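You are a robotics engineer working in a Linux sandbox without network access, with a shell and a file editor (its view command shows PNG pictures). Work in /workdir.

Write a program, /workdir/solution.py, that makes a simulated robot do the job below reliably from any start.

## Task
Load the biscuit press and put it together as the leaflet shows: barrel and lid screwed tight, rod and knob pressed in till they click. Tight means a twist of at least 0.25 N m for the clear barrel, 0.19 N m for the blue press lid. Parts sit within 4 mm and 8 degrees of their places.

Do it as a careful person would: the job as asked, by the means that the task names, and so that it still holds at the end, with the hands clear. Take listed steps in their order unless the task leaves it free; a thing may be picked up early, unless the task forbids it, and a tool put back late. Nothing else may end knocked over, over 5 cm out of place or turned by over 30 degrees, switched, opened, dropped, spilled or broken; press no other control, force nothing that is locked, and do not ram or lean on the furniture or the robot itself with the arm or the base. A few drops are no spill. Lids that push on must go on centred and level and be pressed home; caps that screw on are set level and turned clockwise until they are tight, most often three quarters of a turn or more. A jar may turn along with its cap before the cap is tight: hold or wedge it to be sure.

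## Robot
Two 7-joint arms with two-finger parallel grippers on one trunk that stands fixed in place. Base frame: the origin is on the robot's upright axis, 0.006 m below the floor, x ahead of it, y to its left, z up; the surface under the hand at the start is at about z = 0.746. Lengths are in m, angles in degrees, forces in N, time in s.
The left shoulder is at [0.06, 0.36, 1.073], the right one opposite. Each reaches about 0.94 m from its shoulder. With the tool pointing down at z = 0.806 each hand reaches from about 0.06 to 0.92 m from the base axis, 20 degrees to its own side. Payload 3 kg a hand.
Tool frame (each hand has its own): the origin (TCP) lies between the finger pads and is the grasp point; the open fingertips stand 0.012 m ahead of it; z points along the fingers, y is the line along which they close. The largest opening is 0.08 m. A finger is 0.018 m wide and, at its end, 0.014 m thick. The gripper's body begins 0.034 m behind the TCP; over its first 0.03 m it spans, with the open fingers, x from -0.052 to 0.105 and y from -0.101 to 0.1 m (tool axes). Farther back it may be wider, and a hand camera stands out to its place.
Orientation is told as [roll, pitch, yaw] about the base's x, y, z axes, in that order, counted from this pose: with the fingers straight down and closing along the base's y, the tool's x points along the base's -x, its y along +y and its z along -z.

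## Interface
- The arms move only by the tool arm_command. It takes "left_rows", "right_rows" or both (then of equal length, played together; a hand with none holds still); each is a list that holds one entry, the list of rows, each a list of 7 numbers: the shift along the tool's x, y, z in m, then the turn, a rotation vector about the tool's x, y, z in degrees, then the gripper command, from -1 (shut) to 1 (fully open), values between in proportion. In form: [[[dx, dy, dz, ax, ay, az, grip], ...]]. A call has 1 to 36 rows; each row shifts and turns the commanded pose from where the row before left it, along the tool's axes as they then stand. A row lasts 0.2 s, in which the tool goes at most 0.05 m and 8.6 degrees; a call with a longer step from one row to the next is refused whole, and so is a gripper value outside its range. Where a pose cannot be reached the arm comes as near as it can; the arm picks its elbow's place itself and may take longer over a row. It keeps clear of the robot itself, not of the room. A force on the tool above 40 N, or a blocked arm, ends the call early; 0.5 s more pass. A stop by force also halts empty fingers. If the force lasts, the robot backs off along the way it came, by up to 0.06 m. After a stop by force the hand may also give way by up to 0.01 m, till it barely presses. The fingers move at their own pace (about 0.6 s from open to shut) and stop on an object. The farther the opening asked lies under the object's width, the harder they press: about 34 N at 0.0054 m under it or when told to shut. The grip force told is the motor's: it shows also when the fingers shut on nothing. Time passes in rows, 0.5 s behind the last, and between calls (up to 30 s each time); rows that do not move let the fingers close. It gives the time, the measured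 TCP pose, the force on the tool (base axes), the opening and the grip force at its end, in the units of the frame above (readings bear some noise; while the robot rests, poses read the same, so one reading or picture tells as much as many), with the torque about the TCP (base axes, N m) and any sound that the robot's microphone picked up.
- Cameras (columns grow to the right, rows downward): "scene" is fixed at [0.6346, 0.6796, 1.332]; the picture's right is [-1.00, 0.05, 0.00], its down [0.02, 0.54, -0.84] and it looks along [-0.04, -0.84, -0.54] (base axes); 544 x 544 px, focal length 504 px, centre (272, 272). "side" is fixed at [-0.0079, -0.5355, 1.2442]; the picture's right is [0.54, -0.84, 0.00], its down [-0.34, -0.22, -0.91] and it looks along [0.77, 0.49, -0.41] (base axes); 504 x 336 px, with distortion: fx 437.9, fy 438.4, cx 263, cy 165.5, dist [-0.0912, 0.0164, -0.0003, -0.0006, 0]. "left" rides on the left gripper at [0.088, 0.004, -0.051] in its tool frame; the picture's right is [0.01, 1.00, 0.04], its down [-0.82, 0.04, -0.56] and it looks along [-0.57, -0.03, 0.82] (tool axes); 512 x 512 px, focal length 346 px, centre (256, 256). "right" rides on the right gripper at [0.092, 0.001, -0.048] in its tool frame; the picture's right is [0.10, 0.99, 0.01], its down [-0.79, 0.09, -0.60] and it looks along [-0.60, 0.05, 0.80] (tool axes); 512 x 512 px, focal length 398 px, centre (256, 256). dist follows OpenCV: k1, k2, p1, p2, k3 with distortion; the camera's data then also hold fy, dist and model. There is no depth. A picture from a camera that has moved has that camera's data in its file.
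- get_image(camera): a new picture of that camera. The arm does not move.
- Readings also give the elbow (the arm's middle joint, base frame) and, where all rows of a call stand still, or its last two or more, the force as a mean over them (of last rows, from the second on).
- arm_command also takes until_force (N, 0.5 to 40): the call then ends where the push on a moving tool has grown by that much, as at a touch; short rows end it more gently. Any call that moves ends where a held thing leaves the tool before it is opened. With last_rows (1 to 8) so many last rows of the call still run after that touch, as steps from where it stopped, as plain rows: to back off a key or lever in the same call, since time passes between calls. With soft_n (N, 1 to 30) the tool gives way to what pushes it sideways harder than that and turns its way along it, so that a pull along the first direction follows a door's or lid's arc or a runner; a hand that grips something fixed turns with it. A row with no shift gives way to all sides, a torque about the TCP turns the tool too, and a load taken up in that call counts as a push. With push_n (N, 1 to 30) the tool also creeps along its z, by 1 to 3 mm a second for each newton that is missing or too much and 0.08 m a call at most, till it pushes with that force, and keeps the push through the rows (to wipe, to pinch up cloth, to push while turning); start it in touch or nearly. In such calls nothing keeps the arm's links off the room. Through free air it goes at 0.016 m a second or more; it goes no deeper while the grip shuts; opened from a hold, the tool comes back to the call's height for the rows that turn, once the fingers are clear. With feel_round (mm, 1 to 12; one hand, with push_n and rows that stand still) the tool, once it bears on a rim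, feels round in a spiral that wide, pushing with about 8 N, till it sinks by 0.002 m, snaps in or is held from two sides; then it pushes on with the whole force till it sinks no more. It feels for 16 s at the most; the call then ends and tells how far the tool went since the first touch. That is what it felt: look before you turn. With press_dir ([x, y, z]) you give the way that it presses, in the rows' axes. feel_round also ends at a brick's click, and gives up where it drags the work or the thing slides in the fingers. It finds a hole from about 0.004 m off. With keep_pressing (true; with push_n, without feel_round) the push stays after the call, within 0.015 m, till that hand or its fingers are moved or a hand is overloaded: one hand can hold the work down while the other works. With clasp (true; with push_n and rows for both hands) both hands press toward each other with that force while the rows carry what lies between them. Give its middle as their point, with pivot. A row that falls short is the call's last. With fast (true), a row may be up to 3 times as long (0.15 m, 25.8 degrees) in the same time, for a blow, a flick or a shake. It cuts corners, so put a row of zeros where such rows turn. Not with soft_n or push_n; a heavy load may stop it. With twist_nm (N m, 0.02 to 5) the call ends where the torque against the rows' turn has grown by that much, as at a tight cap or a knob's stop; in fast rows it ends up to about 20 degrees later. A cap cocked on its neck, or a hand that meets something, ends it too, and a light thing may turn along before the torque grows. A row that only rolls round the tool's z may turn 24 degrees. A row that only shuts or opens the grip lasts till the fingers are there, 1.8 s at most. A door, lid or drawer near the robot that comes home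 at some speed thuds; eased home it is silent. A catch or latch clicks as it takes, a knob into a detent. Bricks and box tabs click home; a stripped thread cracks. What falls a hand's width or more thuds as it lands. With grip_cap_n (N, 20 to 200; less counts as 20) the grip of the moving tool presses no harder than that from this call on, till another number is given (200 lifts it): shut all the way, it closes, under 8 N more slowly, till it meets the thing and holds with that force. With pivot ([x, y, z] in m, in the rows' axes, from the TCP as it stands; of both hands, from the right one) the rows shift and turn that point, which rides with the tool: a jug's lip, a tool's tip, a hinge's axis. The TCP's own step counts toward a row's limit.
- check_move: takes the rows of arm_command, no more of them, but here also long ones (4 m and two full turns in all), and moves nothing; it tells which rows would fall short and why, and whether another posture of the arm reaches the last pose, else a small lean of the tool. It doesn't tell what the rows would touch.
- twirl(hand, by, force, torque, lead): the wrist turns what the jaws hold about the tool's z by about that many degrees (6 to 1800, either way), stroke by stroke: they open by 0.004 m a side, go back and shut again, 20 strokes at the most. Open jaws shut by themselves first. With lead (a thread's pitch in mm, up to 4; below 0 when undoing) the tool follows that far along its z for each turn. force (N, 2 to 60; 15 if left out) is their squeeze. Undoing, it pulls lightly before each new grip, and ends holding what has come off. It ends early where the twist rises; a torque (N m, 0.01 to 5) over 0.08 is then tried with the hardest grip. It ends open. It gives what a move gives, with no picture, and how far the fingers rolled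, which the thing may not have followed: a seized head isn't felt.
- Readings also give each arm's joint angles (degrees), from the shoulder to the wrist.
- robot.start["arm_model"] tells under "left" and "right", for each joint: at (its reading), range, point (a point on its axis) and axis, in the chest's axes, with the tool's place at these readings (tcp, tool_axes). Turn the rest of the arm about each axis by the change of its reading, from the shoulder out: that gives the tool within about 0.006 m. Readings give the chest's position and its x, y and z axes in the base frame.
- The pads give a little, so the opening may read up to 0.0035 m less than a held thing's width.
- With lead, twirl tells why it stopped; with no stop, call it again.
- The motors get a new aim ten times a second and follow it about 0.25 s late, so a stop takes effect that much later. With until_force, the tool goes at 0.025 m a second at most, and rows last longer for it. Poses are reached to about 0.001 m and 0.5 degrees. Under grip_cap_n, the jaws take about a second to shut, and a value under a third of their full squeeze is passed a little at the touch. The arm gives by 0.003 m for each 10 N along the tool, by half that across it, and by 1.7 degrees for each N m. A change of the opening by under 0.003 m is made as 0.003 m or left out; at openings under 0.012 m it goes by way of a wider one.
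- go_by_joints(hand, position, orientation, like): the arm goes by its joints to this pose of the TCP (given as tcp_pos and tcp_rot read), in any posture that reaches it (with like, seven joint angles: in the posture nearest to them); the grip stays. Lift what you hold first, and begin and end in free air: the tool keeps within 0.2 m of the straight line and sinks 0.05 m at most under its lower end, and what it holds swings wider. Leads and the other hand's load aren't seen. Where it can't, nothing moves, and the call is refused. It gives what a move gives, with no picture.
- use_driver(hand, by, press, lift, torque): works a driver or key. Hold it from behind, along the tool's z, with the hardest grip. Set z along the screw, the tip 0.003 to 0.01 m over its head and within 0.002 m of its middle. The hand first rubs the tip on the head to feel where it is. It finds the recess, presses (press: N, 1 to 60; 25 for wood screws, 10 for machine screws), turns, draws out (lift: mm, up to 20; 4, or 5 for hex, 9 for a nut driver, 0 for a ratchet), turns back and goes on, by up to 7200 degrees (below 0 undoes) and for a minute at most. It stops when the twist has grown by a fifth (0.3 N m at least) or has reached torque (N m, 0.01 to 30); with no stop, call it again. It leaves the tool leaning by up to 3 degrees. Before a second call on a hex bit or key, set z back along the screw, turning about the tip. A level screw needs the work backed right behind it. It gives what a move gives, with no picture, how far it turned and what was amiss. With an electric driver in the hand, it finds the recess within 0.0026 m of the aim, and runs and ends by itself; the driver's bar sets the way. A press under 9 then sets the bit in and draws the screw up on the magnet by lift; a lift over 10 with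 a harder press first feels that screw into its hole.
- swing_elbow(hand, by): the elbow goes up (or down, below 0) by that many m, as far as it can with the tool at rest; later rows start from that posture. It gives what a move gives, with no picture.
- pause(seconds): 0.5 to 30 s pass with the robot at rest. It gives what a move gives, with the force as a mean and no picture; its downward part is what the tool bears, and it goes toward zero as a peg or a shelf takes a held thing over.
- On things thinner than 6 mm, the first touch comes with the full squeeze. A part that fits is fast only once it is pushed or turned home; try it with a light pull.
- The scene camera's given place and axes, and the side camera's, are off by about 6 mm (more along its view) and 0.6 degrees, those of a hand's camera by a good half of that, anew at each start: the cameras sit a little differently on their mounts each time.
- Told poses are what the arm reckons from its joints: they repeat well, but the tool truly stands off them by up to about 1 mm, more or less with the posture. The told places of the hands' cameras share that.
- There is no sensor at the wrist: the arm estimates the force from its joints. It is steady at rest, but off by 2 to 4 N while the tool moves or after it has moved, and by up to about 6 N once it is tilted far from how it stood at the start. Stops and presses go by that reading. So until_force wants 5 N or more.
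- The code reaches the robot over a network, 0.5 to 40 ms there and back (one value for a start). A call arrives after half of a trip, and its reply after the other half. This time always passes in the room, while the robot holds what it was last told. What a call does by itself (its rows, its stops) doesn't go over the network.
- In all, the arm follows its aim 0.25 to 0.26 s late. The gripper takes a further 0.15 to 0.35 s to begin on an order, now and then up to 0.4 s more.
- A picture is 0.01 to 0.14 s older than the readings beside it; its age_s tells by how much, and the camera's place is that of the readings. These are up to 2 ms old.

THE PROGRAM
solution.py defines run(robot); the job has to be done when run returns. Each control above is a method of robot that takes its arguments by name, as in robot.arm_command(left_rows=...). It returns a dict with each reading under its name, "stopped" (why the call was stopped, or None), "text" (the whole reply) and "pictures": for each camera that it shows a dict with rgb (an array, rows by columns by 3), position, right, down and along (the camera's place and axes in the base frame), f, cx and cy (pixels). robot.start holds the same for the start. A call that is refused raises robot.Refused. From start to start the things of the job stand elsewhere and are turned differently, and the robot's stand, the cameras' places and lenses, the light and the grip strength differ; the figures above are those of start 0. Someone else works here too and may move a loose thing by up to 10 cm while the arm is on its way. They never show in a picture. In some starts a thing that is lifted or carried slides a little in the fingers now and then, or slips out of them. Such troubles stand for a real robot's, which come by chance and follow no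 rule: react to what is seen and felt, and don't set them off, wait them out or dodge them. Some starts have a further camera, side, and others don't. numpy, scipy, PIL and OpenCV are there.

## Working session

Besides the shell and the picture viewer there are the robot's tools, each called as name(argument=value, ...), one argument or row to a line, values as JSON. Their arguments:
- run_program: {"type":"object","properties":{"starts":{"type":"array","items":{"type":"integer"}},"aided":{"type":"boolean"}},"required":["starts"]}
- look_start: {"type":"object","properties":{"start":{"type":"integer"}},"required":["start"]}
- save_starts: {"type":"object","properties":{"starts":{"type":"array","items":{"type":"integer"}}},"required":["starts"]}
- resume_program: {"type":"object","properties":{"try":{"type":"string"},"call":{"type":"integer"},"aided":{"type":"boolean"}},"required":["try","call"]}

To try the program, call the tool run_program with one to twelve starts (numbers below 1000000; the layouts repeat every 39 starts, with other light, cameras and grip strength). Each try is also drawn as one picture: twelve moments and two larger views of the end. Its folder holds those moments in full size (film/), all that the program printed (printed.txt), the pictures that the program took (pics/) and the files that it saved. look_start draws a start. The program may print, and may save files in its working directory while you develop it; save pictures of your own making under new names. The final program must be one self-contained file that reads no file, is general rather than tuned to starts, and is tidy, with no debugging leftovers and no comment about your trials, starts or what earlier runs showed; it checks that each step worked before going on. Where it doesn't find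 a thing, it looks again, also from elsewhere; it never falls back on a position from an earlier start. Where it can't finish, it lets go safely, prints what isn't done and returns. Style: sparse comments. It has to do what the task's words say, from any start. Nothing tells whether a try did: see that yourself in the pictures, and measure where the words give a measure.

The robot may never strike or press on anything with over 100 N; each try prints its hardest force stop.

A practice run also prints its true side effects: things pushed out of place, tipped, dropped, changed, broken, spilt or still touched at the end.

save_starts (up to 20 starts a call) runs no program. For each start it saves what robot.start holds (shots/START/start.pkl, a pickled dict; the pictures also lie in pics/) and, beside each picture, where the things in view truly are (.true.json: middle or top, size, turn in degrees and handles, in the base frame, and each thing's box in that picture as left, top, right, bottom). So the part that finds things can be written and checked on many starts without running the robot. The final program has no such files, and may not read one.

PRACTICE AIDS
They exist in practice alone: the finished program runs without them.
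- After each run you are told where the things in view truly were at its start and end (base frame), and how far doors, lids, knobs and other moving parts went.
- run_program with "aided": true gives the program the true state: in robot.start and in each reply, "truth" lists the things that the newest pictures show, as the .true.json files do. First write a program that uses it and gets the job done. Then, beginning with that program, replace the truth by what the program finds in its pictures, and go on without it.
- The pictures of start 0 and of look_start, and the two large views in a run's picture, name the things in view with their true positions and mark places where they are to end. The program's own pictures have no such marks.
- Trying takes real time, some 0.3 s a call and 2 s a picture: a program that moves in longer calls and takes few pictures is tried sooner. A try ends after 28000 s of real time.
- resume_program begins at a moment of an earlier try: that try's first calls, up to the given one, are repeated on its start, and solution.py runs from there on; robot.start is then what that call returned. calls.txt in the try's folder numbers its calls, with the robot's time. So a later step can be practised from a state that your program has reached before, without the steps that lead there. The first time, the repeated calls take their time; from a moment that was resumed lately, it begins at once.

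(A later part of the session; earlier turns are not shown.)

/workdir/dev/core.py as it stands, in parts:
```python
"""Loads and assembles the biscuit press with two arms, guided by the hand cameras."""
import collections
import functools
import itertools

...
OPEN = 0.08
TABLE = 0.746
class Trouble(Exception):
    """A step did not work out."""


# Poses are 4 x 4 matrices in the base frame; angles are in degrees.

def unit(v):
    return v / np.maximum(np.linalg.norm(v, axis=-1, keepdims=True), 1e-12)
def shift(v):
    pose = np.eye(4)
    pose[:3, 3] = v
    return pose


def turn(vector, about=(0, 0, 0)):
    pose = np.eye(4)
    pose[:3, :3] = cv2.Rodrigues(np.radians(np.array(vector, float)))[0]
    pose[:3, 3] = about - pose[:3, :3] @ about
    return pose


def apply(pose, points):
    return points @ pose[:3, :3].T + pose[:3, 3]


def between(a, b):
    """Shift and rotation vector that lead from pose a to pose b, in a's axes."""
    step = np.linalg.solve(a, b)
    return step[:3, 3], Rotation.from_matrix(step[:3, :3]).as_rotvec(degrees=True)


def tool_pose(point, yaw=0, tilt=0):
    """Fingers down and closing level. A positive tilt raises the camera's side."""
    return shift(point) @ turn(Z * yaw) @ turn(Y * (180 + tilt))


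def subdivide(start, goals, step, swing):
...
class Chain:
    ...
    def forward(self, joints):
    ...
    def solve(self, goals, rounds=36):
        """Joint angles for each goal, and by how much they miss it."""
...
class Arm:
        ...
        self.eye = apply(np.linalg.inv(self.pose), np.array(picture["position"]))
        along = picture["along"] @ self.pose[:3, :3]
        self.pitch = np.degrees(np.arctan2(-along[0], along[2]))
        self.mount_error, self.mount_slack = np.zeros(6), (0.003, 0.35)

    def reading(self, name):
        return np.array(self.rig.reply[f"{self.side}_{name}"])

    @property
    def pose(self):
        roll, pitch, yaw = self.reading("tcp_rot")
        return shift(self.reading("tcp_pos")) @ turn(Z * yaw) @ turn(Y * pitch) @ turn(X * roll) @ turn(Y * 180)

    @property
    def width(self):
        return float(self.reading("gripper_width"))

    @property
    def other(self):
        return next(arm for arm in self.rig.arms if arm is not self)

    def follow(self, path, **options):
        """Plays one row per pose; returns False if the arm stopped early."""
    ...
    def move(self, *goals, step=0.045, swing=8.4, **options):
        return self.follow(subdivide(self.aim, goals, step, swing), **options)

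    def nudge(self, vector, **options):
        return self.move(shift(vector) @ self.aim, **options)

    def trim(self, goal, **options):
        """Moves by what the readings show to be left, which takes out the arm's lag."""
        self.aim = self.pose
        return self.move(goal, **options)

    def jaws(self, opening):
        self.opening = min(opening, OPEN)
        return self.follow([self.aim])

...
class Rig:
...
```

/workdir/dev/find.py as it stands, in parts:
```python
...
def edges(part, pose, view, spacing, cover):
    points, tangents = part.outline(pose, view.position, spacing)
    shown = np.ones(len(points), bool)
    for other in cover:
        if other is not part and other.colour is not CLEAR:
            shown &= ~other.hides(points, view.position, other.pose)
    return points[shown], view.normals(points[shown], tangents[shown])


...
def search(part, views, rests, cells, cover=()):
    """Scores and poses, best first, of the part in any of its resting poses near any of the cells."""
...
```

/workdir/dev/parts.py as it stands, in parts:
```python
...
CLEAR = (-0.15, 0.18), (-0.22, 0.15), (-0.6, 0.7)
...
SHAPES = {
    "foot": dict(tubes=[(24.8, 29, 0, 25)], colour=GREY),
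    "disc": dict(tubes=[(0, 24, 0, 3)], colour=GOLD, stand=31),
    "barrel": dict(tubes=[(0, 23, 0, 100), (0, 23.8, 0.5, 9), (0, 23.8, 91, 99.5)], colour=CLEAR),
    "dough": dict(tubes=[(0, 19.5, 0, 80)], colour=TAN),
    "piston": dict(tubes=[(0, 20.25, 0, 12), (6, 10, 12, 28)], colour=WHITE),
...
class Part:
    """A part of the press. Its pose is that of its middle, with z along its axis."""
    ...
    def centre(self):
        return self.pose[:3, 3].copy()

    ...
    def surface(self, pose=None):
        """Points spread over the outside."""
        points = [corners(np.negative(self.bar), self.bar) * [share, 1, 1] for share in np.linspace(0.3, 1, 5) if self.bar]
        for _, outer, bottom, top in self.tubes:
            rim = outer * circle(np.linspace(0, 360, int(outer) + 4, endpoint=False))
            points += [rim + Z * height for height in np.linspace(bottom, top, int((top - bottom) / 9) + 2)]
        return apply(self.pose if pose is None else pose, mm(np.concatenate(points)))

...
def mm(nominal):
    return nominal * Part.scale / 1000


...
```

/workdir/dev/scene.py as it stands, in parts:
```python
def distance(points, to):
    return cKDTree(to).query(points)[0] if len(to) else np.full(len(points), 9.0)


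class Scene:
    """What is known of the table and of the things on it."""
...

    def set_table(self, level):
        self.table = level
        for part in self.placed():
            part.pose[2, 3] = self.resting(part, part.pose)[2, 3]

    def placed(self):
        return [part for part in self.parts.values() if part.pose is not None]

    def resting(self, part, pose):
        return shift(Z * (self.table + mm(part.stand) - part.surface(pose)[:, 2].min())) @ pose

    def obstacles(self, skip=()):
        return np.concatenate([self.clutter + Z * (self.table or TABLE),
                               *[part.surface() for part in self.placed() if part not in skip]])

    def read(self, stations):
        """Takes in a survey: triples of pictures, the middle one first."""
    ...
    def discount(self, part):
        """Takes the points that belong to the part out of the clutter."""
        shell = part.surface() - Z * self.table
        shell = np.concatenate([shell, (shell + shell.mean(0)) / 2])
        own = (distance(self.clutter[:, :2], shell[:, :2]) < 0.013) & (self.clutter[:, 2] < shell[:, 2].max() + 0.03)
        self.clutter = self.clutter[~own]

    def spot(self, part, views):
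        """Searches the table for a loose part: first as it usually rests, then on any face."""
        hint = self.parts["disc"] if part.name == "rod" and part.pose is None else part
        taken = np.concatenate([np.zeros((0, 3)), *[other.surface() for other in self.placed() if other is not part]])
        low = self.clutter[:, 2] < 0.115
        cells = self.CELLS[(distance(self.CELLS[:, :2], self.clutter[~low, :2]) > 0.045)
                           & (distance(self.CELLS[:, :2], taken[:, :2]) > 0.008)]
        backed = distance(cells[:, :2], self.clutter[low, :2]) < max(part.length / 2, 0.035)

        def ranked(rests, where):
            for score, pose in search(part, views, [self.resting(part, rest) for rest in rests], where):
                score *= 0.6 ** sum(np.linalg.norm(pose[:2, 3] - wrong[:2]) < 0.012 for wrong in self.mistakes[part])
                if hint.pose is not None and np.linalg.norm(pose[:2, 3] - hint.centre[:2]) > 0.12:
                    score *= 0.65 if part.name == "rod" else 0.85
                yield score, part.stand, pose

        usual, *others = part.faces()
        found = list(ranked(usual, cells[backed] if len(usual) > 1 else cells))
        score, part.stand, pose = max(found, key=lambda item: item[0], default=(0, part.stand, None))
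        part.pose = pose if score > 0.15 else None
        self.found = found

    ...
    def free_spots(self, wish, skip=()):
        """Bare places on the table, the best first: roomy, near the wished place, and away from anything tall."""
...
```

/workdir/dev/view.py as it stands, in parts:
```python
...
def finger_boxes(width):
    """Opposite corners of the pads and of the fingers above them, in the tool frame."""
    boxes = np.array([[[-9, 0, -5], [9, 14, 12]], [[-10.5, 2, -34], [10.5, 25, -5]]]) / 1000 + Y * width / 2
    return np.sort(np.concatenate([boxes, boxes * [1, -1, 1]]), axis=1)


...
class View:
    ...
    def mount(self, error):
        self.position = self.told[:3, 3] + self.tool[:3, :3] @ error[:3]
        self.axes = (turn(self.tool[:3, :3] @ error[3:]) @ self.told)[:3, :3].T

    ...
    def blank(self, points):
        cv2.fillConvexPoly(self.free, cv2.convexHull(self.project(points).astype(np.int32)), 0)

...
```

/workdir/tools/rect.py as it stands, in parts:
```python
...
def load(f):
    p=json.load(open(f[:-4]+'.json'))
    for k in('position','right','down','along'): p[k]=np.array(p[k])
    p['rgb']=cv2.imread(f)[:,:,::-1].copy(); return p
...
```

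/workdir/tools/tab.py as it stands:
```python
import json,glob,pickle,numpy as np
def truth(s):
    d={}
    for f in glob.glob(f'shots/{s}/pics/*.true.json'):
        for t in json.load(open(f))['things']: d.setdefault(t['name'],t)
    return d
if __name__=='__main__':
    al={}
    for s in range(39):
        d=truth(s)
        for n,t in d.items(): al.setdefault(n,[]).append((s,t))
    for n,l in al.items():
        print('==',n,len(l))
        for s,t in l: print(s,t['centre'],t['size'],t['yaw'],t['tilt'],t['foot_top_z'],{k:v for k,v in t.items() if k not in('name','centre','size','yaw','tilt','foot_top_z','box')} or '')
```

View /tmp/m.png

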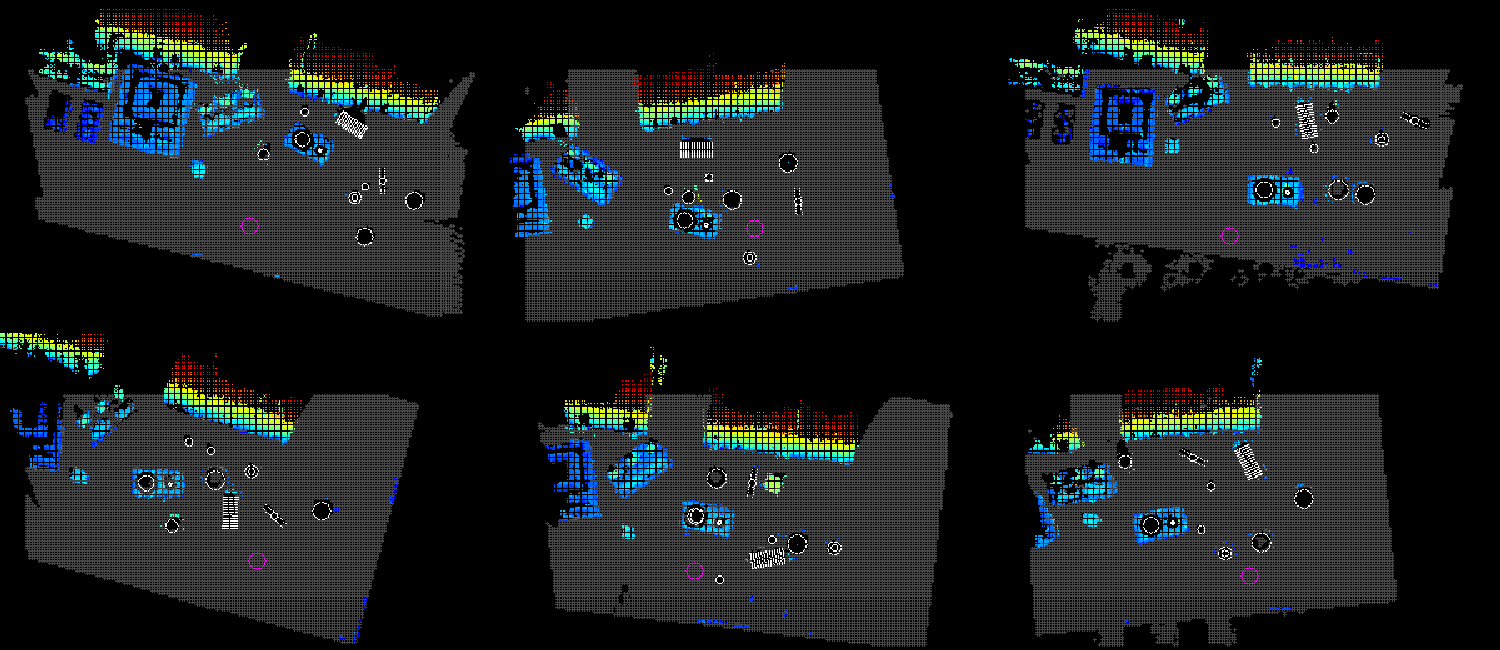

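```bash
cd /workdir && python3 - <<'E'
s=open('dev/scene.py').read()
a=s.index('        low = self.clutter[:, 2] < 0.115'); b=s.index("                score *= 0.6 **")
s=s[:a]+'''        flat, heights = self.CELLS[:, :2], self.clutter[:, 2]

        def ranked(face):
            rests = [self.resting(part, rest) for rest in face]
            where = distance(flat, taken[:, :2]) > 0.008
            if len(rests) > 1:
                top = part.surface(rests[0])[:, 2].max() - self.table
                fitting = (heights > 0.8 * top - 0.008) & (heights < top + 0.02)
                where &= distance(flat, self.clutter[fitting, :2]) < max(part.length / 2, 0.035)
                where &= distance(flat, self.clutter[heights > 0.14, :2]) > 0.06
            for score, pose in search(part, views, rests, self.CELLS[where]):
'''+s[b:]
s=s.replace("list(ranked(usual, cells[backed] if len(usual) > 1 else cells))","list(ranked(usual))")
s=s.replace("""        own = (distance(self.clutter[:, :2], shell[:, :2]) < 0.013) & (self.clutter[:, 2] < shell[:, 2].max() + 0.03)
""","""        heights, top = self.clutter[:, 2], shell[:, 2].max()
        own = (distance(self.clutter[:, :2], shell[:, :2]) < 0.012 + 0.15 * np.minimum(heights, top)) & (heights < 1.3 * top + 0.02)
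""")
open('dev/scene.py','w').write(s)
s=open('dev/find.py').read()
s=s.replace("if other is not part and other.colour is not CLEAR:","if other is not part:")
open('dev/find.py','w').write(s)
E
cat > dev/plan.py <<'E'
# Opposite corners of boxes round the hand (tool frame) and round its camera (from the lens).
BODY = np.array([[[-21, -104, -100], [21, 104, -34]], [[-53, -16, -80], [0, 16, -43]], [[0, -12, -102], [90, 12, -62]],
                 [[-25, -100, -145], [25, 100, -100]], [[-50, -50, -290], [50, 50, -97]]]) / 1000
CAMERA = np.array([[[-15, -17, -35], [5, 17, 6]], [[5, -17, -35], [22, 17, -4]]]) / 1000
AMPLE = 0.025


def body_boxes(arm):
    return np.concatenate([BODY, CAMERA + arm.eye])


def hand_points(arm):
    grids = [np.meshgrid(*[np.linspace(a, b, int((b - a) / 0.02) + 2) for a, b in zip(low, high)])
             for low, high in np.concatenate([finger_boxes(arm.width), body_boxes(arm)])]
    return apply(arm.pose, np.concatenate([np.stack(grid, -1).reshape(-1, 3) for grid in grids]))


def lowest(boxes, tool):
    return (boxes * tool[2, :3]).min(1).sum(1).min() + tool[2, 3]


def raised(pose, height):
    return shift(Z * height) @ pose


def backed(tool, length):
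    return tool @ shift(-Z * length)


class Planner:
    """Picks poses and paths that the arms reach and that keep them off the things on the table."""

    def __init__(self, scene):
        self.scene = scene

    def room(self, arm, tools, width, skip=(), stretch=0.0006):
        """The clearance at each tool pose, up to AMPLE; negative where it collides or is out of reach."""
        tools = np.reshape(tools, (-1, 4, 4))
        joints, miss = arm.chain.solve(tools)
        points = np.concatenate([self.scene.obstacles([*skip, *arm.load]), hand_points(arm.other)])
        loads = [[shell.min(0), shell.max(0)] for shell in (part.surface(grip) for part, grip in arm.load.items())]
        boxes = np.array([*body_boxes(arm), *finger_boxes(width), *loads])
        spare = np.where(np.arange(len(boxes)) < len(body_boxes(arm)), 0.005, 0.0015)
        middles, halves = boxes.mean(1), np.diff(boxes, axis=1)[:, 0] / 2
        links = arm.chain.forward(joints)[1]
        forearm = np.linspace(links[:, 5], links[:, 3], 8)
        result = cKDTree(points).query(forearm, distance_upper_bound=0.1)[0].min(0) - 0.07
        result = np.where(miss < stretch, np.minimum(result, AMPLE), -1)
        for i in np.flatnonzero(result > 0):
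            local = (points - tools[i, :3, 3]) @ tools[i, :3, :3]
            local = local[(np.abs(local - [0.03, 0, -0.1]) < [0.115, 0.13, 0.22]).all(1)]
            gaps = np.linalg.norm((np.abs(local[:, None] - middles) - halves).clip(0), axis=2) - spare
            result[i] = min(gaps.min(initial=result[i]), lowest(body_boxes(arm), tools[i]) - self.scene.level - 0.004)
        return result

    def choose(self, options, width, skip=()):
        """The best of the options (cost, arm, poses), weighing cost against clearance and against turning the hand."""
        ranked = []
        for arm in {option[1] for option in options}:
            own = [option for option in options if option[1] is arm]
            rooms = self.room(arm, [poses for _, _, poses in own], width, skip).reshape(len(own), -1).min(1)
            for (cost, _, poses), room in zip(own, rooms):
                if room > 0:
                    turning = np.linalg.norm(between(arm.pose, poses[0])[1])
                    crossing = max(0, -arm.sign * poses[0][1, 3])
                    ranked.append((cost + 0.3 / (room + 0.003) + 0.03 * turning + 100 * crossing, arm, poses))
        if not ranked:
            raise Cramped("there is no room for the hand")
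        return min(ranked, key=lambda option: option[0])[1:]

    def route(self, arm, goal, height):
        """A path by way of that height. The hand turns as its joints would, so the wrist never winds up."""
        start = arm.pose
        up, over = (raised(pose, max(0, height - pose[2, 3])) for pose in (start, goal))
        if np.linalg.norm(between(start, goal)[1]) > 15:
            turns = arm.chain.forward(np.linspace(*arm.chain.solve([up, over])[0], 7))[0][1:-1]
            turns[:, :3, 3] = np.linspace(up[:3, 3], over[:3, 3], 7)[1:-1]
        else:
            turns = []
        stops = [up] * 2 * (height > start[2, 3]) + [*turns] + [over] * 2 * (height > goal[2, 3])
        return subdivide(start, [*stops, goal], 0.04, 8.4)

    def travel(self, arm, goal, opening=None):
        """Moves through free air, as low as is safe."""
        if opening is not None:
            arm.opening = min(opening, OPEN)
        width = max(arm.width, arm.opening)
        best = (-1, None)
        top = max(arm.pose[2, 3], goal[2, 3])
        for height in (0, top, top + 0.04, top + 0.09, top + 0.15, top + 0.22, top + 0.3):
            path = self.route(arm, goal, float(height))
            rooms = self.room(arm, [arm.pose, *subdivide(arm.pose, path, 0.014, 8.5)], width, stretch=0.008)
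            wanted = min(0.015, 0.8 * rooms[0], 0.8 * rooms[-1])
            first = np.argmax(rooms > 0)
            best = max(best, (rooms[min(first, 3):].min(), path), key=lambda item: item[0])
            if best[0] >= max(wanted, 1e-6 if rooms[0] > 0 else 0.005):
                break
        if best[0] <= 0:
            raise Cramped("there is no free way for the hand")
        arm.aim = arm.pose
        if not arm.follow(best[1]):
            raise Trouble(f"the {arm.side} arm stopped on its way")

    def station(self, arm, x, y, lean):
        """The tool pose that puts the camera high over a place on the arm's side, leaning ahead."""
        tool = tool_pose((0, 0, 0), 0, arm.pitch - lean)
        return shift([x, y * arm.sign, TABLE + 0.425] - tool[:3, :3] @ arm.eye) @ tool

    def park(self, arm):
        goal = self.station(arm, 0.36, 0.43, 12)
        if np.linalg.norm(between(arm.pose, goal)[0]) > 0.03:
            self.travel(arm, goal)


E
cat > dev/task.py <<'E'
# In nominal mm: the width at which a part is gripped, how far below its top the pads' middle goes,
# the height of its bottom in the finished press, and how much higher it stands when only set in place.
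Fitting = collections.namedtuple("Fitting", "width depth seat proud")
FITTINGS = {
    "foot": Fitting(57, 10, 0, 0),
    "disc": Fitting(48, 2, 12.5, 0),
    "barrel": Fitting(46, 13, 15.5, 6),
    "dough": Fitting(39, 11.5, 15.5, 0),
    "piston": Fitting(20, 1.5, 95.5, 0),
    "rod": Fitting(8, 15, 107.5, 1.3),
    "lid": Fitting(57, 8, 105.5, 6.5),
    "collar": Fitting(23, 0.5, 131.5, 0),
    "handle": Fitting(22, 5, 171.5, 0),
    "knob": Fitting(23, 7, 189.5, 1),
}
YAWS = range(-180, 180, 15)
LID_TILT = 40
PITCH = 0.003
TIGHT = 0.55


def top_of(part):
    return part.centre + Z * (part.surface()[:, 2].max() - part.centre[2])


def pads_at(point, yaw, tilt):
    return backed(tool_pose(point, yaw, tilt), 0.0035)


class Job:
    def __init__(self, robot):
        Part.scale = 1.0
        self.rig = Rig(robot)
        self.arms = self.rig.arms
        self.scene = Scene()
        self.plan = Planner(self.scene)
        self.parts, self.press = self.scene.parts, self.scene.press

    # Looking

    def survey(self, aside=0.0):
        stations = []
        for arm in self.arms:
            self.plan.park(arm.other)
            for x, y, lean in ((0.45, 0.36, 52), (0.6, 0.38, 22), (0.6, 0.13, 22), (0.45, 0.1, 52), (0.38, 0.13, 12), (0.38, 0.38, 12)):
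                tool = self.plan.station(arm, x + aside, y + aside, lean)
                views = []
                with contextlib.suppress(Cramped):
                    for step in (-X, 0 * X, Y * arm.sign):
                        self.plan.travel(arm, shift(step * 0.045) @ tool, OPEN)
                        views.append(arm.view())
                    stations.append((views[1], views[0], views[2]))
        self.scene.read(stations)

    def view(self, arm):
        view = arm.view()
        for part in arm.load:
            view.blank(part.surface() * 1.06 - part.centre * 0.06)
        return view

    def circle_round(self, arm, part, tool, near=0.05):
        """Two pictures down the tool's axis, rolled against each other, so that the camera's errors cancel."""
        for held, grip in arm.load.items():
            shell = held.surface(grip) - arm.eye
            near = max(near, arm.eye[2] + (shell[:, 2] * (arm.eye[0] + part.radius + 0.004) / -shell[:, 0]).max())
        aimed = shift(top_of(part) - tool[:3, 3]) @ tool
        options = [(400 * extra + 0.5 * (90 - abs(roll)), arm,
                    [backed(aimed, near + extra) @ turn(Z * angle) for angle in np.linspace(roll, 0, 7)])
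                   for extra in (0, 0.025, 0.055, 0.1, 0.16) for roll in (90, -90, 60, -60, 35, -35)]
        opening = None if arm.load else OPEN
        poses = self.plan.choose(options, opening or arm.width)[1]
        self.plan.travel(arm, poses[0], opening)
        first = self.view(arm)
        if not arm.move(poses[-1], swing=15):
            raise Trouble(f"the {arm.side} arm stopped on its way")
        return [first, self.view(arm)]

    def locate(self, arm, part, tool):
        views = self.circle_round(arm, part, tool)
        result = fit([part], views, [0.01, 0.01, 0.0007, 0, 0, 5 * part.directed, 0.01], arm.mount_slack, roam=0.012)
        if result.score < 0.2:
            self.scene.mistakes[part].append(part.centre)
            raise Trouble(f"the {part.name} is not where it was seen")
        part.pose = result.motion @ part.pose

    def locate_press(self, arm, views):
        marks = [part for part in self.press if part.name not in ("disc", "dough")]
        result = fit(marks, views, [0.01, 0.01, 0, 0, 0, 0, 0], arm.mount_slack, cover=self.press, roam=0.012)
        if result.score < 0.2:
            raise Trouble("the press is not where it was")
        for part in self.press:
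            part.pose = result.motion @ part.pose

    def calibrate(self, arm):
        """Fits the camera's mount and the parts' scale to pictures of the foot from all round."""
        foot = self.parts["foot"]
        self.plan.park(arm.other)
        views = (self.circle_round(arm, foot, tool_pose(foot.centre, 0), 0.15)
                 + self.circle_round(arm, foot, tool_pose(foot.centre, 30 * arm.sign))
                 + self.circle_round(arm, foot, tool_pose(foot.centre, -170 * arm.sign)))
        result = fit([foot], views, [0.01, 0.01, 0, 0, 0, 0, 0.01], arm.mount_slack, roam=0.012)
        if result.score < 0.2:
            raise Trouble("the foot is not where it was put")
        foot.pose = result.motion @ foot.pose
        arm.mount_error += result.mount
        arm.mount_slack = (0.0005, 0.05)

    def touch_table(self, spot):
        start = spot + Z * (self.scene.table + 0.03)
        arm, (tool, _) = self.plan.choose([(0, arm, [tool_pose(start, yaw), tool_pose(start - Z * 0.018, yaw)])
                                           for arm in self.arms for yaw in YAWS], 0)
        self.plan.park(arm.other)
        self.plan.travel(arm, tool, 0)
        while not arm.move(raised(tool, -0.035), step=0.002, until_force=6):
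            level = arm.pose[2, 3]
            arm.nudge(-Z * 0.002)
            if level - arm.pose[2, 3] < 0.001:
                self.scene.set_table(arm.pose[2, 3] - 0.012)
                arm.move(tool)
                return
        arm.move(tool)
        raise Trouble("the table is not where it was seen")

    # Taking and putting

    def grasps(self, part, tilts):
        """Costs and tool poses for taking the part as it rests."""
        fitting = FITTINGS[part.name]
        if part.lying:
            options = []
            for end in (part.pose[:3, 2], -part.pose[:3, 2]):
                yaw = np.degrees(np.arctan2(end[1], end[0]))
                point = part.centre + end * (part.length / 2 - 0.018)
                options += [(1.5 * abs(roll) - 0.5 * abs(tilt), turn(end * roll, point) @ pads_at(point, yaw + 180 * (tilt <= 0), tilt))
                            for tilt in (45, 35, 25, 0, -15, -25, -35) for roll in (0, 7, -7, 14, -14)]
            return options
        along = np.degrees(np.arctan2(part.pose[1, 0], part.pose[0, 0]))
        floor = self.scene.table + mm(25 * bool(part.stand)) + 0.002
        options = []
        for yaw in (along, along + 180) if part.bar else YAWS:
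            for tilt in tilts:
                tool = pads_at(top_of(part) - Z * mm(fitting.depth), yaw, tilt)
                options.append((abs(tilt), raised(tool, max(0, floor - lowest(finger_boxes(0), tool)))))
        return options

    def choose_grasp(self, part, tilts, arms):
        width = mm(FITTINGS[part.name].width)
        options = [(cost, arm, [tool, raised(tool, top_of(part)[2] + 0.012 - lowest(finger_boxes(width), tool))])
                   for cost, tool in self.grasps(part, tilts) for arm in arms]
        with contextlib.suppress(Cramped):
            return width + 0.016, *self.plan.choose(options, width + 0.016, [part])
        return width + 0.007, *self.plan.choose(options, width + 0.007, [part])

    def pick(self, part, tilts=(0, 10, -10, 20, -20, 30, -28, 40)):
        _, arm, (tool, _) = self.choose_grasp(part, tilts, self.arms)
        self.plan.park(arm.other)
        self.locate(arm, part, tool)
        opening, arm, (tool, above) = self.choose_grasp(part, tilts, [arm])
        self.plan.travel(arm, above, opening)
        self.reach(arm, tool, above)
        if not self.grip(arm, part):
            arm.jaws(opening)
            arm.move(above)
            raise Trouble(f"the fingers missed the {part.name}")
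        if part.lying and (tool[:3, 3] - part.centre) @ part.pose[:3, 2] < 0:
            part.pose = part.pose @ turn(X * 180)
        grip = np.linalg.solve(arm.pose, part.pose)
        arm.load = {part: shift(-Y * grip[1, 3]) @ grip}
        arm.view()
        if not arm.nudge(Z * 0.03, step=0.01):
            raise Trouble(f"the {part.name} did not come up")
        return arm

    def reach(self, arm, goal, retreat):
        """Moves the open fingers round something, and backs out if they meet it."""
        for _ in range(2):
            if arm.trim(goal, step=0.005, until_force=7):
                return
        arm.move(retreat)
        raise Trouble("something is in the fingers' way")

    def grip(self, arm, part, width=None):
        width = mm(width or FITTINGS[part.name].width)
        if part.name != "dough":
            arm.jaws(0)
            return abs(arm.width - width) < 0.003
        # The dough dents, so the fingers are driven to a width rather than shut.
        opening = width - 0.0035
        for _ in range(3):
            if not arm.jaws(opening):
                arm.opening = arm.width
            arm.follow([arm.aim] * 3)
            if arm.reading("finger_force") > 1.3:
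                return True
            opening = arm.width - 0.0032
        return False

    def release(self, arm, rise=0.03):
        arm.load = {}
        arm.jaws(arm.width + 0.014)
        arm.nudge(Z * rise, step=0.015)

    def set_down(self, arm, wish):
        """Stands the held part upright on a free spot."""
        (part, grip), = arm.load.items()
        part.stand = 0
        options = []
        for rank, spot in enumerate(itertools.islice(self.scene.free_spots(wish, [part]), 5)):
            for yaw in YAWS:
                tool = self.scene.resting(part, shift(spot) @ turn(Z * yaw)) @ np.linalg.inv(grip)
                options.append((10 * rank, arm, [raised(tool, 0.012), tool, raised(tool, 0.04)]))
        above, tool, _ = self.plan.choose(options, arm.width + 0.014)[1]
        self.plan.travel(arm, above)
        arm.trim(raised(tool, -0.004), step=0.002, until_force=5)
        part.pose = self.scene.resting(part, shift(part.centre - (tool @ grip)[:3, 3]) @ tool @ grip)
        self.release(arm, 0.04)

    def take(self, part):
        """Picks a part up the way its fitting needs, by way of a free spot if it lies or is hard to get at."""
        tilts = {"barrel": [(0,)], "lid": [(LID_TILT,)]}.get(part.name, [])
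        for _ in range(3):
            if not part.lying:
                with contextlib.suppress(Cramped):
                    return self.pick(part, *tilts)
            arm = self.pick(part)
            self.set_down(arm, (0.52, 0.22 * arm.sign))
        raise Trouble(f"the {part.name} cannot be taken")

    def seat(self, part, proud=0):
        """The height of the part's middle in the press."""
        return self.scene.table + mm(FITTINGS[part.name].seat + proud) + part.length / 2

    def add(self, name, onto):
        part, mate = self.parts[name], self.parts[onto]
        arm = self.take(part)
        grip = arm.load[part]
        summit = max(top_of(other)[2] for other in self.press)

        def holding(yaw):
            return shift([*top_of(mate)[:2], summit + part.length / 2]) @ turn(Z * yaw) @ np.linalg.inv(grip)

        # The handle goes crosswise to the hand that will steady the rod.
        yaws = (0, 10, -10, 180, 170, -170) if part.bar else YAWS
        options = [(0, arm, [raised(holding(yaw), 0.03), backed(holding(yaw), 0.06) @ turn(Z * roll)]) for yaw in yaws for roll in (60, -60)]
        tool = self.plan.choose(options, arm.width)[1][0]
        yaw = np.degrees(np.arctan2(*(tool @ grip)[1::-1, 0]))
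        views = self.circle_round(arm, mate, tool)
        self.locate_press(arm, views)
        if onto in ("piston", "rod"):
            mate.pose = fit([mate], views, [0.002, 0.002, 0.001, 0, 0, 0, 0], arm.mount_slack, cover=self.press, roam=0.002).motion @ mate.pose
        entry = holding(yaw)
        depth = summit + part.length / 2 - self.seat(part, FITTINGS[name].proud)
        if name in ("disc", "dough", "piston"):
            depth = min(depth, lowest(finger_boxes(0), entry) - summit - (0.004 if name == "dough" else 0.001))
        elif name == "collar":
            depth = entry[2, 3] + 0.028 - summit
        self.plan.travel(arm, raised(entry, max(0, -depth) + 0.012))
        self.sink(arm, raised(entry, max(0, -depth)), max(0, depth))
        self.release(arm)
        part.pose = shift([*mate.centre[:2], self.seat(part, FITTINGS[name].proud)]) @ turn(Z * yaw)
        self.press.append(part)
        self.check(arm, part)

    def sink(self, arm, entry, depth):
        """Lowers the held part from the entry pose, feeling for the way in."""
        for height in (0.007, 0.003):
            arm.trim(raised(entry, height))
        across = entry[:3, 1]
        along = np.cross(across, Z)
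        for a, b in ((0, 0), (0.8, 0), (-0.8, 0), (0, 0.8), (0, -0.8), (1.6, 0), (-1.6, 0), (1, 1), (-1, -1), (1, -1), (-1, 1)):
            goal = shift((a * along + b * across) / 1000 - Z * depth) @ entry
            if a or b:
                arm.nudge(Z * 0.005)
                arm.trim(raised(goal, arm.pose[2, 3] - goal[2, 3] - 0.001))
            while True:
                if arm.trim(goal, step=0.003, until_force=5) or arm.pose[2, 3] - goal[2, 3] < 0.0015:
                    return
                level = arm.pose[2, 3]
                arm.nudge(-Z * 0.003, step=0.001)
                if level - arm.pose[2, 3] < 0.0013:
                    break
        arm.trim(raised(entry, 0.02))
        raise Trouble("the part does not go in")

    def check(self, arm, part):
        views = self.circle_round(arm, max(self.press, key=lambda other: top_of(other)[2]), tool_pose(part.centre, -30 * arm.sign))
        self.locate_press(arm, views)
        cover = [other for other in self.press if other.name != "barrel" or part.name != "dough"]
        result = fit([part], views, [0.001, 0.001, 0.01, 0, 0, 10 * part.directed, 0], arm.mount_slack, cover=cover, roam=0.012)
        return result

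    # Work for two hands

    def steady(self, holder, part, height, width, tilt=88):
        """Grips the press from the side at that height."""
        def poses(yaw):
            tool = pads_at([*part.centre[:2], height], yaw, tilt)
            return [backed(tool, 0.09), backed(tool, 0.04), tool]

        opening = min(OPEN, mm(width) + 0.04)
        options = [(0.5 * abs(yaw - 90), holder, poses(yaw * holder.sign)) for yaw in (90, 80, 100, 70, 110)]
        start, near, tool = self.plan.choose(options, opening, self.press, alone=True)[1]
        self.plan.travel(holder, start, opening)
        before = part.centre
        self.locate_press(holder, [self.view(holder)])
        start, near, tool = shift(part.centre - before) @ [start, near, tool]
        holder.move(near, step=0.02)
        self.reach(holder, tool, start)
        for _ in range(3):
            if self.grip(holder, part, width):
                return
            holder.jaws(opening)
            holder.nudge(Z * 0.0015)
        holder.move(backed(holder.aim, 0.09))
        raise Trouble(f"the {part.name} could not be held")

    def let_go(self, holder):
        holder.aim = holder.pose
        holder.jaws(holder.width + 0.04)
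        holder.move(backed(holder.aim, 0.09), step=0.02)

    def enclose(self, arm, part, tool):
        """Brings the open fingers down round a part of the press."""
        above = raised(tool, 0.035)
        self.plan.travel(arm, above, 2 * part.radius + 0.02)
        self.reach(arm, tool, above)

    def screw(self, arm, part, middle, span, turned=0, holder=None):
        """Turns the part clockwise, stroke by stroke: until it is tight against the holder, or without one until it is nearly home."""
        def at(angle, depth=0):
            return turn(Z * angle, part.centre) @ raised(middle, -depth - sunk)

        def twist():
            return abs(holder.reading("torque")[2] - slack)

        sunk = 0
        for _ in range(14):
            arm.jaws(2 * part.radius + 0.02)
            angle = (middle[:3, :3] @ between(middle, arm.pose)[1])[2]
            arm.aim = arm.pose
            arm.move(*[at(a) for a in np.linspace(angle, span / 2, int(abs(span / 2 - angle) / 8) + 2)[1:]])
            slack = holder and holder.reading("torque")[2]
            if not self.grip(arm, part):
                raise Trouble(f"the fingers missed the {part.name}")
            arm.move(at(span / 2, 0.003))
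            level, angle, bound = arm.pose[2, 3], span / 2, False
            while angle > 8 - span / 2 and not bound:
                pace = 8 if turned < 500 else 3
                if arm.move(*[at(a, 0.003 + PITCH * (span / 2 - a) / 360) for a in np.arange(angle - pace, -span / 2 - 1, -pace)], twist_nm=0.5):
                    break
                bound = not holder
                for step in range(12 * bool(holder)):
                    arm.move(turn(Z * -1.5, part.centre) @ arm.aim)
                    if twist() > TIGHT:
                        return sunk + level - arm.pose[2, 3]
                    if step > 3 and twist() < 0.2:
                        break
                angle = (middle[:3, :3] @ between(middle, arm.pose)[1])[2]
            sunk += level - arm.pose[2, 3]
            turned += span
            arm.nudge(Z * (arm.pose[2, 3] - arm.aim[2, 3]))
            if not holder and (bound or turned >= 720 and sunk > 0.004):
                return sunk
        raise Trouble(f"the {part.name} does not get tight")

    def tighten_barrel(self):
        foot, barrel = self.parts["foot"], self.parts["barrel"]
        arm = max(self.arms, key=lambda one: one.sign * foot.centre[1])
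        holder = arm.other
        self.plan.park(holder)
        self.check(arm, barrel)
        middle = pads_at(top_of(barrel) - Z * mm(FITTINGS["barrel"].depth), -90 * arm.sign, 0)
        self.enclose(arm, barrel, middle)
        barrel.pose = raised(barrel.pose, -self.screw(arm, barrel, middle, 120))
        standing = arm.pose
        arm.load = {part: np.linalg.solve(standing, part.pose) for part in self.press}
        lift = 0.12
        arm.move(raised(standing, 0.01), raised(middle, lift), step=0.02)
        load, arm.load = arm.load, {}
        self.steady(holder, foot, foot.centre[2], 57)
        self.screw(arm, barrel, arm.pose, 120, 720, holder)
        self.let_go(holder)
        arm.load = load
        arm.trim(raised(arm.pose, standing[2, 3] - arm.pose[2, 3] + 0.006), step=0.02)
        arm.nudge(-Z * 0.016, step=0.002, until_force=5)
        self.release(arm)
        for part in self.press:
            part.pose = shift([*part.centre[:2], self.seat(part)])

    def tighten_lid(self):
        barrel, lid = self.parts["barrel"], self.parts["lid"]
        arm = max(self.arms, key=lambda one: one.sign * lid.centre[1])
        holder = arm.other
        self.plan.park(holder)
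        self.check(arm, lid)
        middle = pads_at(top_of(lid) - Z * mm(FITTINGS["lid"].depth), 90 * arm.sign, LID_TILT)
        self.enclose(arm, lid, middle)
        self.steady(holder, barrel, self.scene.table + mm(105.5) - 0.02, 46)
        self.screw(arm, lid, middle, 110, 0, holder)
        arm.aim = arm.pose
        arm.jaws(OPEN)
        self.let_go(holder)
        arm.nudge(Z * 0.04, step=0.015)
        lid.pose[2, 3] = self.seat(lid)

    def click(self, name, held, height, width):
        """Presses a part home with shut fingertips, while the other hand takes the load off the dough."""
        part = self.parts[name]
        arm = max(self.arms, key=lambda one: one.sign * part.centre[1])
        holder = arm.other
        self.plan.park(arm)
        self.steady(holder, self.parts[held], self.scene.table + height, width)
        options = [(0, arm, [tool_pose(top_of(part) + Z * rise, yaw) for rise in (0.022, 0.008)]) for yaw in YAWS]
        above = self.plan.choose(options, 0, self.press)[1][0]
        self.plan.travel(arm, above, 0)
        clicks = self.rig.clicks
        arm.trim(raised(above, -0.02), step=0.002, until_force=6)
        for _ in range(14):
            arm.nudge(-Z * 0.002, step=0.001)
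            if self.rig.clicks > clicks or abs(arm.reading("force")[2]) > 33:
                break
        arm.move(raised(above, 0.02), step=0.01)
        self.let_go(holder)
        if self.rig.clicks == clicks:
            raise Trouble(f"the {name} did not click")
        part.pose[2, 3] = self.seat(part)

    # The job

    def stand_foot(self):
        foot = self.parts["foot"]
        self.touch_table(next(self.scene.free_spots((0.5, 0))))
        arm = self.take(foot)
        self.set_down(arm, (0.5, 0))
        for each in (arm, arm.other):
            self.calibrate(each)
        self.press.append(foot)

    def steps(self):
        return [
            ("look over the table", self.survey),
            ("stand the foot", self.stand_foot),
            ("lay in the star disc", lambda: self.add("disc", "foot")),
            ("set in the barrel", lambda: self.add("barrel", "foot")),
            ("screw the barrel tight", self.tighten_barrel),
            ("load the dough", lambda: self.add("dough", "barrel")),
            ("put in the piston", lambda: self.add("piston", "barrel")),
            ("set in the rod", lambda: self.add("rod", "piston")),
            ("click the rod home", lambda: self.click("rod", "piston", mm(115.5) + 0.011, 20)),
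            ("set on the lid", lambda: self.add("lid", "rod")),
            ("screw the lid tight", self.tighten_lid),
            ("slip on the collar", lambda: self.add("collar", "rod")),
            ("slip on the handle", lambda: self.add("handle", "rod")),
            ("set on the knob", lambda: self.add("knob", "rod")),
            ("click the knob home", lambda: self.click("knob", "rod", mm(161), 11)),
        ]


E
python3 - <<'E'
import re
s=open('/workdir/dev/core.py').read()
s=s.replace('import collections\n','import collections\nimport contextlib\n').replace('''did not work out."""
''','''did not work out."""


class Cramped(Trouble):
    """The hand has no room or no reach for a move."""
''')
open('/workdir/dev/core.py','w').write(s)
s=open('/workdir/dev/plan.py').read()
s=s.replace("skip=(), stretch=0.0006)","skip=(), alone=False, stretch=0.0006)").replace("hand_points(arm.other)])","hand_points(arm.other)[:0 if alone else None]])")
s=s.replace("def choose(self, options, width, skip=()):","def choose(self, options, width, skip=(), alone=False):").replace("width, skip).reshape","width, skip, alone).reshape")
s=s.replace("[up] * 2 * (height > start[2, 3]) + [*turns] + [over] * 2 * (height > goal[2, 3])","[up] * 2 * bool(height > start[2, 3]) + [*turns] + [over] * 2 * bool(height > goal[2, 3])")
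open('/workdir/dev/plan.py','w').write(s)
s=open('/workdir/dev/scene.py').read()
s=s.replace('''        return np.concatenate([self.clutter + Z * (self.table or TABLE),
                               *[part.surface() for part in self.placed() if part not in skip]])
''','''        points = self.clutter + Z * self.level
        for part in skip:
            if part.stand:  # the block that it stands on is flat, whatever the scan's noise says
                points = points[(np.linalg.norm(points[:, :2] - part.centre[:2], axis=1) > 0.075) | (points[:, 2] > self.table + 0.045)]
        return np.concatenate([points, *[part.surface() for part in self.placed() if part not in skip]])
''').replace('''    def set_table''','''    @property
    def level(self):
        return self.table or TABLE

    def set_table''')
open('/workdir/dev/scene.py','w').write(s)
E
cp dev/dbg.py dev/dbg_old.py
cat > dev/dbg.py <<'E'
import pickle, traceback, time
T = {}; LOG = []; FITS = []; N = [0]
def _f(v, k=1000, d=1): return '[' + ' '.join(f'{x * k:.{d}f}' for x in np.ravel(v)) + ']'
class Spy:
    def __init__(s, robot): s.r = robot; s.start = s.take(robot.start); s.Refused = robot.Refused
    def take(s, r):
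        for t in r.get('truth', []):
            n = t['name'].split()[-1] if t['name'] != 'chilled dough log' else 'dough'; t['call'] = N[0]; T[n] = t
        return r
    def get_image(s, **a): N[0] += 1; return s.take(s.r.get_image(**a))
    def arm_command(s, **a):
        N[0] += 1; l = s.take(s.r.arm_command(**a)); h = 'left' if 'left_rows' in a else 'right'; o = 'right' if h == 'left' else 'left'
        ex = {k[:70]: str(v)[:(30 if 'changed by as much' in str(v) else 160)] for k, v in l.items() if not k.startswith(('stops so far', 'stopped in', 'left_', 'right_', 'chest', 'truth', 'pictures', 'text', 'left joints', 'right joints', 'arm_model')) and k != 't' and v is not None}
        who = [f.name for f in traceback.extract_stack() if f.name not in ('follow', 'move', 'command', 'arm_command', 'w', '<lambda>')][-2:]
        print('  .', N[0], '/'.join(who), h[0], len(a[h + '_rows'][0]), l['t'], _f(l[h + '_tcp_pos']), _f(l[h + '_tcp_rot'], 1), 'F', _f(l[h + '_force'], 1), 'Tz', l[h + '_torque'][2], l[o + '_torque'][2], 'w', _f(l[h + '_gripper_width']), l[h + '_finger_force'], ('!! %s' % ex) if ex else '')
        return l
_view = Arm.view
def view(a):
    v = _view(a); v.n = N[0]; v.side = a.side
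    LOG.append(dict(n=N[0], side=a.side, tool=v.tool, width=v.width, error=a.mount_error.copy(), k=Part.scale, table=JOB.scene.table, load={p.name: g for p, g in a.load.items()},
                    poses={p.name: p.pose.copy() for p in JOB.scene.placed()}, press=[p.name for p in JOB.press], T={n: t for n, t in T.items() if n in SHAPES}))
    return v
Arm.view = view
_fit = fit
def fit(group, views, freedom, *a, **k):
    r = _fit(group, views, freedom, *a, **k); who = traceback.extract_stack()[-2].name; p = group[-1]; c = (r.motion @ p.pose)[:3, 3]
    FITS.append(dict(who=who, group={q.name: q.pose.copy() for q in group}, views=[v.n for v in views], freedom=freedom, cover={q.name: q.pose.copy() for q in k.get('cover', ())}, result=tuple(r)))
    print('  fit', who, p.name, [v.n for v in views][-2:], 'at', _f(c), 'moved', _f(c - p.centre), 'err', _f(c - T[p.name]['centre']) if p.name in T else '', 'grow %.1f%%' % (100 * r.growth), 'mount', _f(r.mount[:3]), _f(r.mount[3:], 1, 2), 'score %.2f' % r.score)
    return r
def wrap(cls, name):
    f = getattr(cls, name)
    def w(s, *a, **k):
        print(' >', name, N[0], *[getattr(x, 'name', None) or getattr(x, 'side', None) or (x if isinstance(x, str) else '') for x in a])
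        try: return f(s, *a, **k)
        except Trouble as e: print(' <', name, N[0], 'TROUBLE', e); raise
    setattr(cls, name, w)
for _n in 'survey pick set_down add sink steady screw tighten_barrel tighten_lid click calibrate recover'.split():
    if hasattr(Job, _n): wrap(Job, _n)
_init = Job.__init__
def init(s, r):
    global JOB; JOB = s; _init(s, r)
Job.__init__ = init
_run = run
def run(robot):
    try: _run(Spy(robot))
    except Exception: print('CRASH', traceback.format_exc()[-1500:])
    print('END k %.4f table %.4f cpu %.0f' % (Part.scale, JOB.scene.table or 0, time.process_time()))
    pickle.dump((LOG, FITS), open('log.pkl', 'wb'))
E
cat > dev/main.py <<'E'
def run(robot):
    job = Job(robot)
    for name, step in job.steps():
        print("STEP", name)
        step()
    for arm in job.arms:
        job.plan.park(arm)


E
cat > tools/build.sh <<'E'
#!/bin/bash
# build.sh [final]
cd /workdir/dev; cat core.py parts.py view.py find.py scene.py plan.py task.py main.py > ../solution.py
[ "$1" = final ] || cat dbg.py >> ../solution.py
python3 -c "import ast;ast.parse(open('../solution.py').read())" && wc -l ../solution.py
E
chmod +x tools/build.sh; tools/build.sh
```

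```text
1341 ../solution.py
```

```bash
cd /workdir && cat > tools/mock.py <<'E'
"""Kinematic dry run of the planner on the true layouts."""
import pickle,sys,time,traceback; sys.path.insert(0,'tools')
from tab import truth
for f in 'core parts view find scene plan task main'.split(): exec(compile(open(f'dev/{f}.py').read(),f'dev/{f}.py','exec'))
cv2.setNumThreads(1)
class Mock:
    def __init__(s,st):
        s.start=st; s.r={k:v for k,v in st.items() if k not in('pictures',)}; s.r['stopped']=None; s.t=0; s.calls=0; s.pics=0; s.w={}
        s.p={h:tool_pose(st[h+'_tcp_pos']) for h in('left','right')}
    def get_image(s,camera): s.pics+=1; return s.start
    def arm_command(s,**a):
        h='left' if 'left_rows' in a else 'right'; s.calls+=1; s.t+=.5
        assert 1<=len(a[h+'_rows'][0])<=36
        for r in a[h+'_rows'][0]:
            assert np.linalg.norm(r[:3])<=.05 and np.linalg.norm(r[3:6])<=(24 if np.abs(r[:5]).max()<1e-6 else 8.6),r
            s.p[h]=s.p[h]@shift(r[:3])@turn(r[3:6]); s.t+=.2
        s.r=dict(s.r); s.r[h+'_tcp_pos']=s.p[h][:3,3]; s.r[h+'_tcp_rot']=Rotation.from_matrix((s.p[h]@turn(Y*180))[:3,:3]).as_euler('xyz',degrees=True)
        s.r[h+'_gripper_width']=max((r[6]+1)*.04,s.w.get(h,0)); s.r[h+'_finger_force']=5; s.r['heard']='snap'
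        if (r[6]+1)*.04>s.w.get(h,0)+.002: s.w[h]=0
        return s.r
def short(n): return 'dough' if 'dough' in n else n.split()[-1]
def read(S,stations):
    S.table=zt; Part.scale=k; pts=[]
    for n,t in TT.items():
        if short(n) in SHAPES and 'biscuit' not in n:
            S.parts[short(n)].pose=shift(t['centre'])@turn(Z*t['yaw'])@(turn(Y*90) if short(n)=='barrel' else np.eye(4)); continue
        a,b,c=t['size']; g=np.stack(np.meshgrid(np.arange(-a/2,a/2+.004,.007),np.arange(-b/2,b/2+.004,.007),[0.]),-1).reshape(-1,3); P=shift([*t['centre'][:2],0])@turn(Z*t['yaw'])
        g[:,2]=t['foot_top_z'][1]-zt
        if 'leaflet' in n: g[:,2]=np.minimum(c,(g[:,1]*np.sign(P[0,1])+b/2)*1.96)
        if max(a,b)<.6: pts.append(apply(P,g))
    S.clutter=np.concatenate(pts); S.bare=(S.CELLS[:,0]>.33)&(abs(S.CELLS[:,1])<.6)
Scene.read=read
fit=lambda *a,**k: Fit(np.eye(4),0,np.zeros(6),1)
Job.touch_table=lambda s,spot:None
_g=Job.grip
def grip(s,arm,part,width=None): M.w[arm.side]=mm(width or FITTINGS[part.name].width); return _g(s,arm,part,width)
Job.grip=grip
def screw(s,arm,part,middle,span,turned=0,holder=None):
    r=s.plan.room(arm,[turn(Z*a,part.centre)@middle for a in np.linspace(-span/2,span/2,9)],OPEN,s.press); out.append(f'screw{r.min()*1000:.0f}'); arm.move(turn(Z*-span/2,part.centre)@middle); grip(s,arm,part); return .006*(turned==0)
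Job.screw=screw
_p=Job.pick
def pick(s,part,*a):
    arm=_p(s,part,*a); t=np.degrees(np.arcsin(-arm.pose[2,0]*-1)); r=s.plan.room(arm,raised(arm.pose,-.03),arm.width+.008,[part])[0]
    out.append(f"{part.name[:3]}{arm.side[0].upper()}{'' if abs(t)<1 else round(t)}"+(f'({r*1000:.0f})' if r<.004 else '')); return arm
Job.pick=pick
for st in map(int,sys.argv[1:]):
    TT=truth(st); zt=TT['press foot']['foot_top_z'][0] if 'press foot' in TT else TT['blue press lid']['foot_top_z'][0]; k=TT['clear barrel']['size'][2]/.1
    M=Mock(pickle.load(open(f'shots/{st}/start.pkl','rb'))); job=Job(M); out=[]; t0=time.time()
    for name,step in job.steps():
        try: step()
        except Trouble as e: out.append(f'FAIL[{name}: {e} @{[f.name for f in traceback.extract_tb(e.__traceback__)][-4:-1]}]'); break
    print(st,*out,f'| {M.t:.0f}s {M.calls}c {M.pics}p cpu{time.time()-t0:.0f}',flush=True)
E
export OMP_NUM_THREADS=1; python3 tools/mock.py 16 2>&1 | tail -12
```

```text
16 fooL disL barL35 barL screw25 screw-2 douL pisL rodL lidR40 FAIL[set on the lid: there is no free way for the hand @['<module>', '<lambda>', 'add']] | 340s 193c 98p cpu8
```

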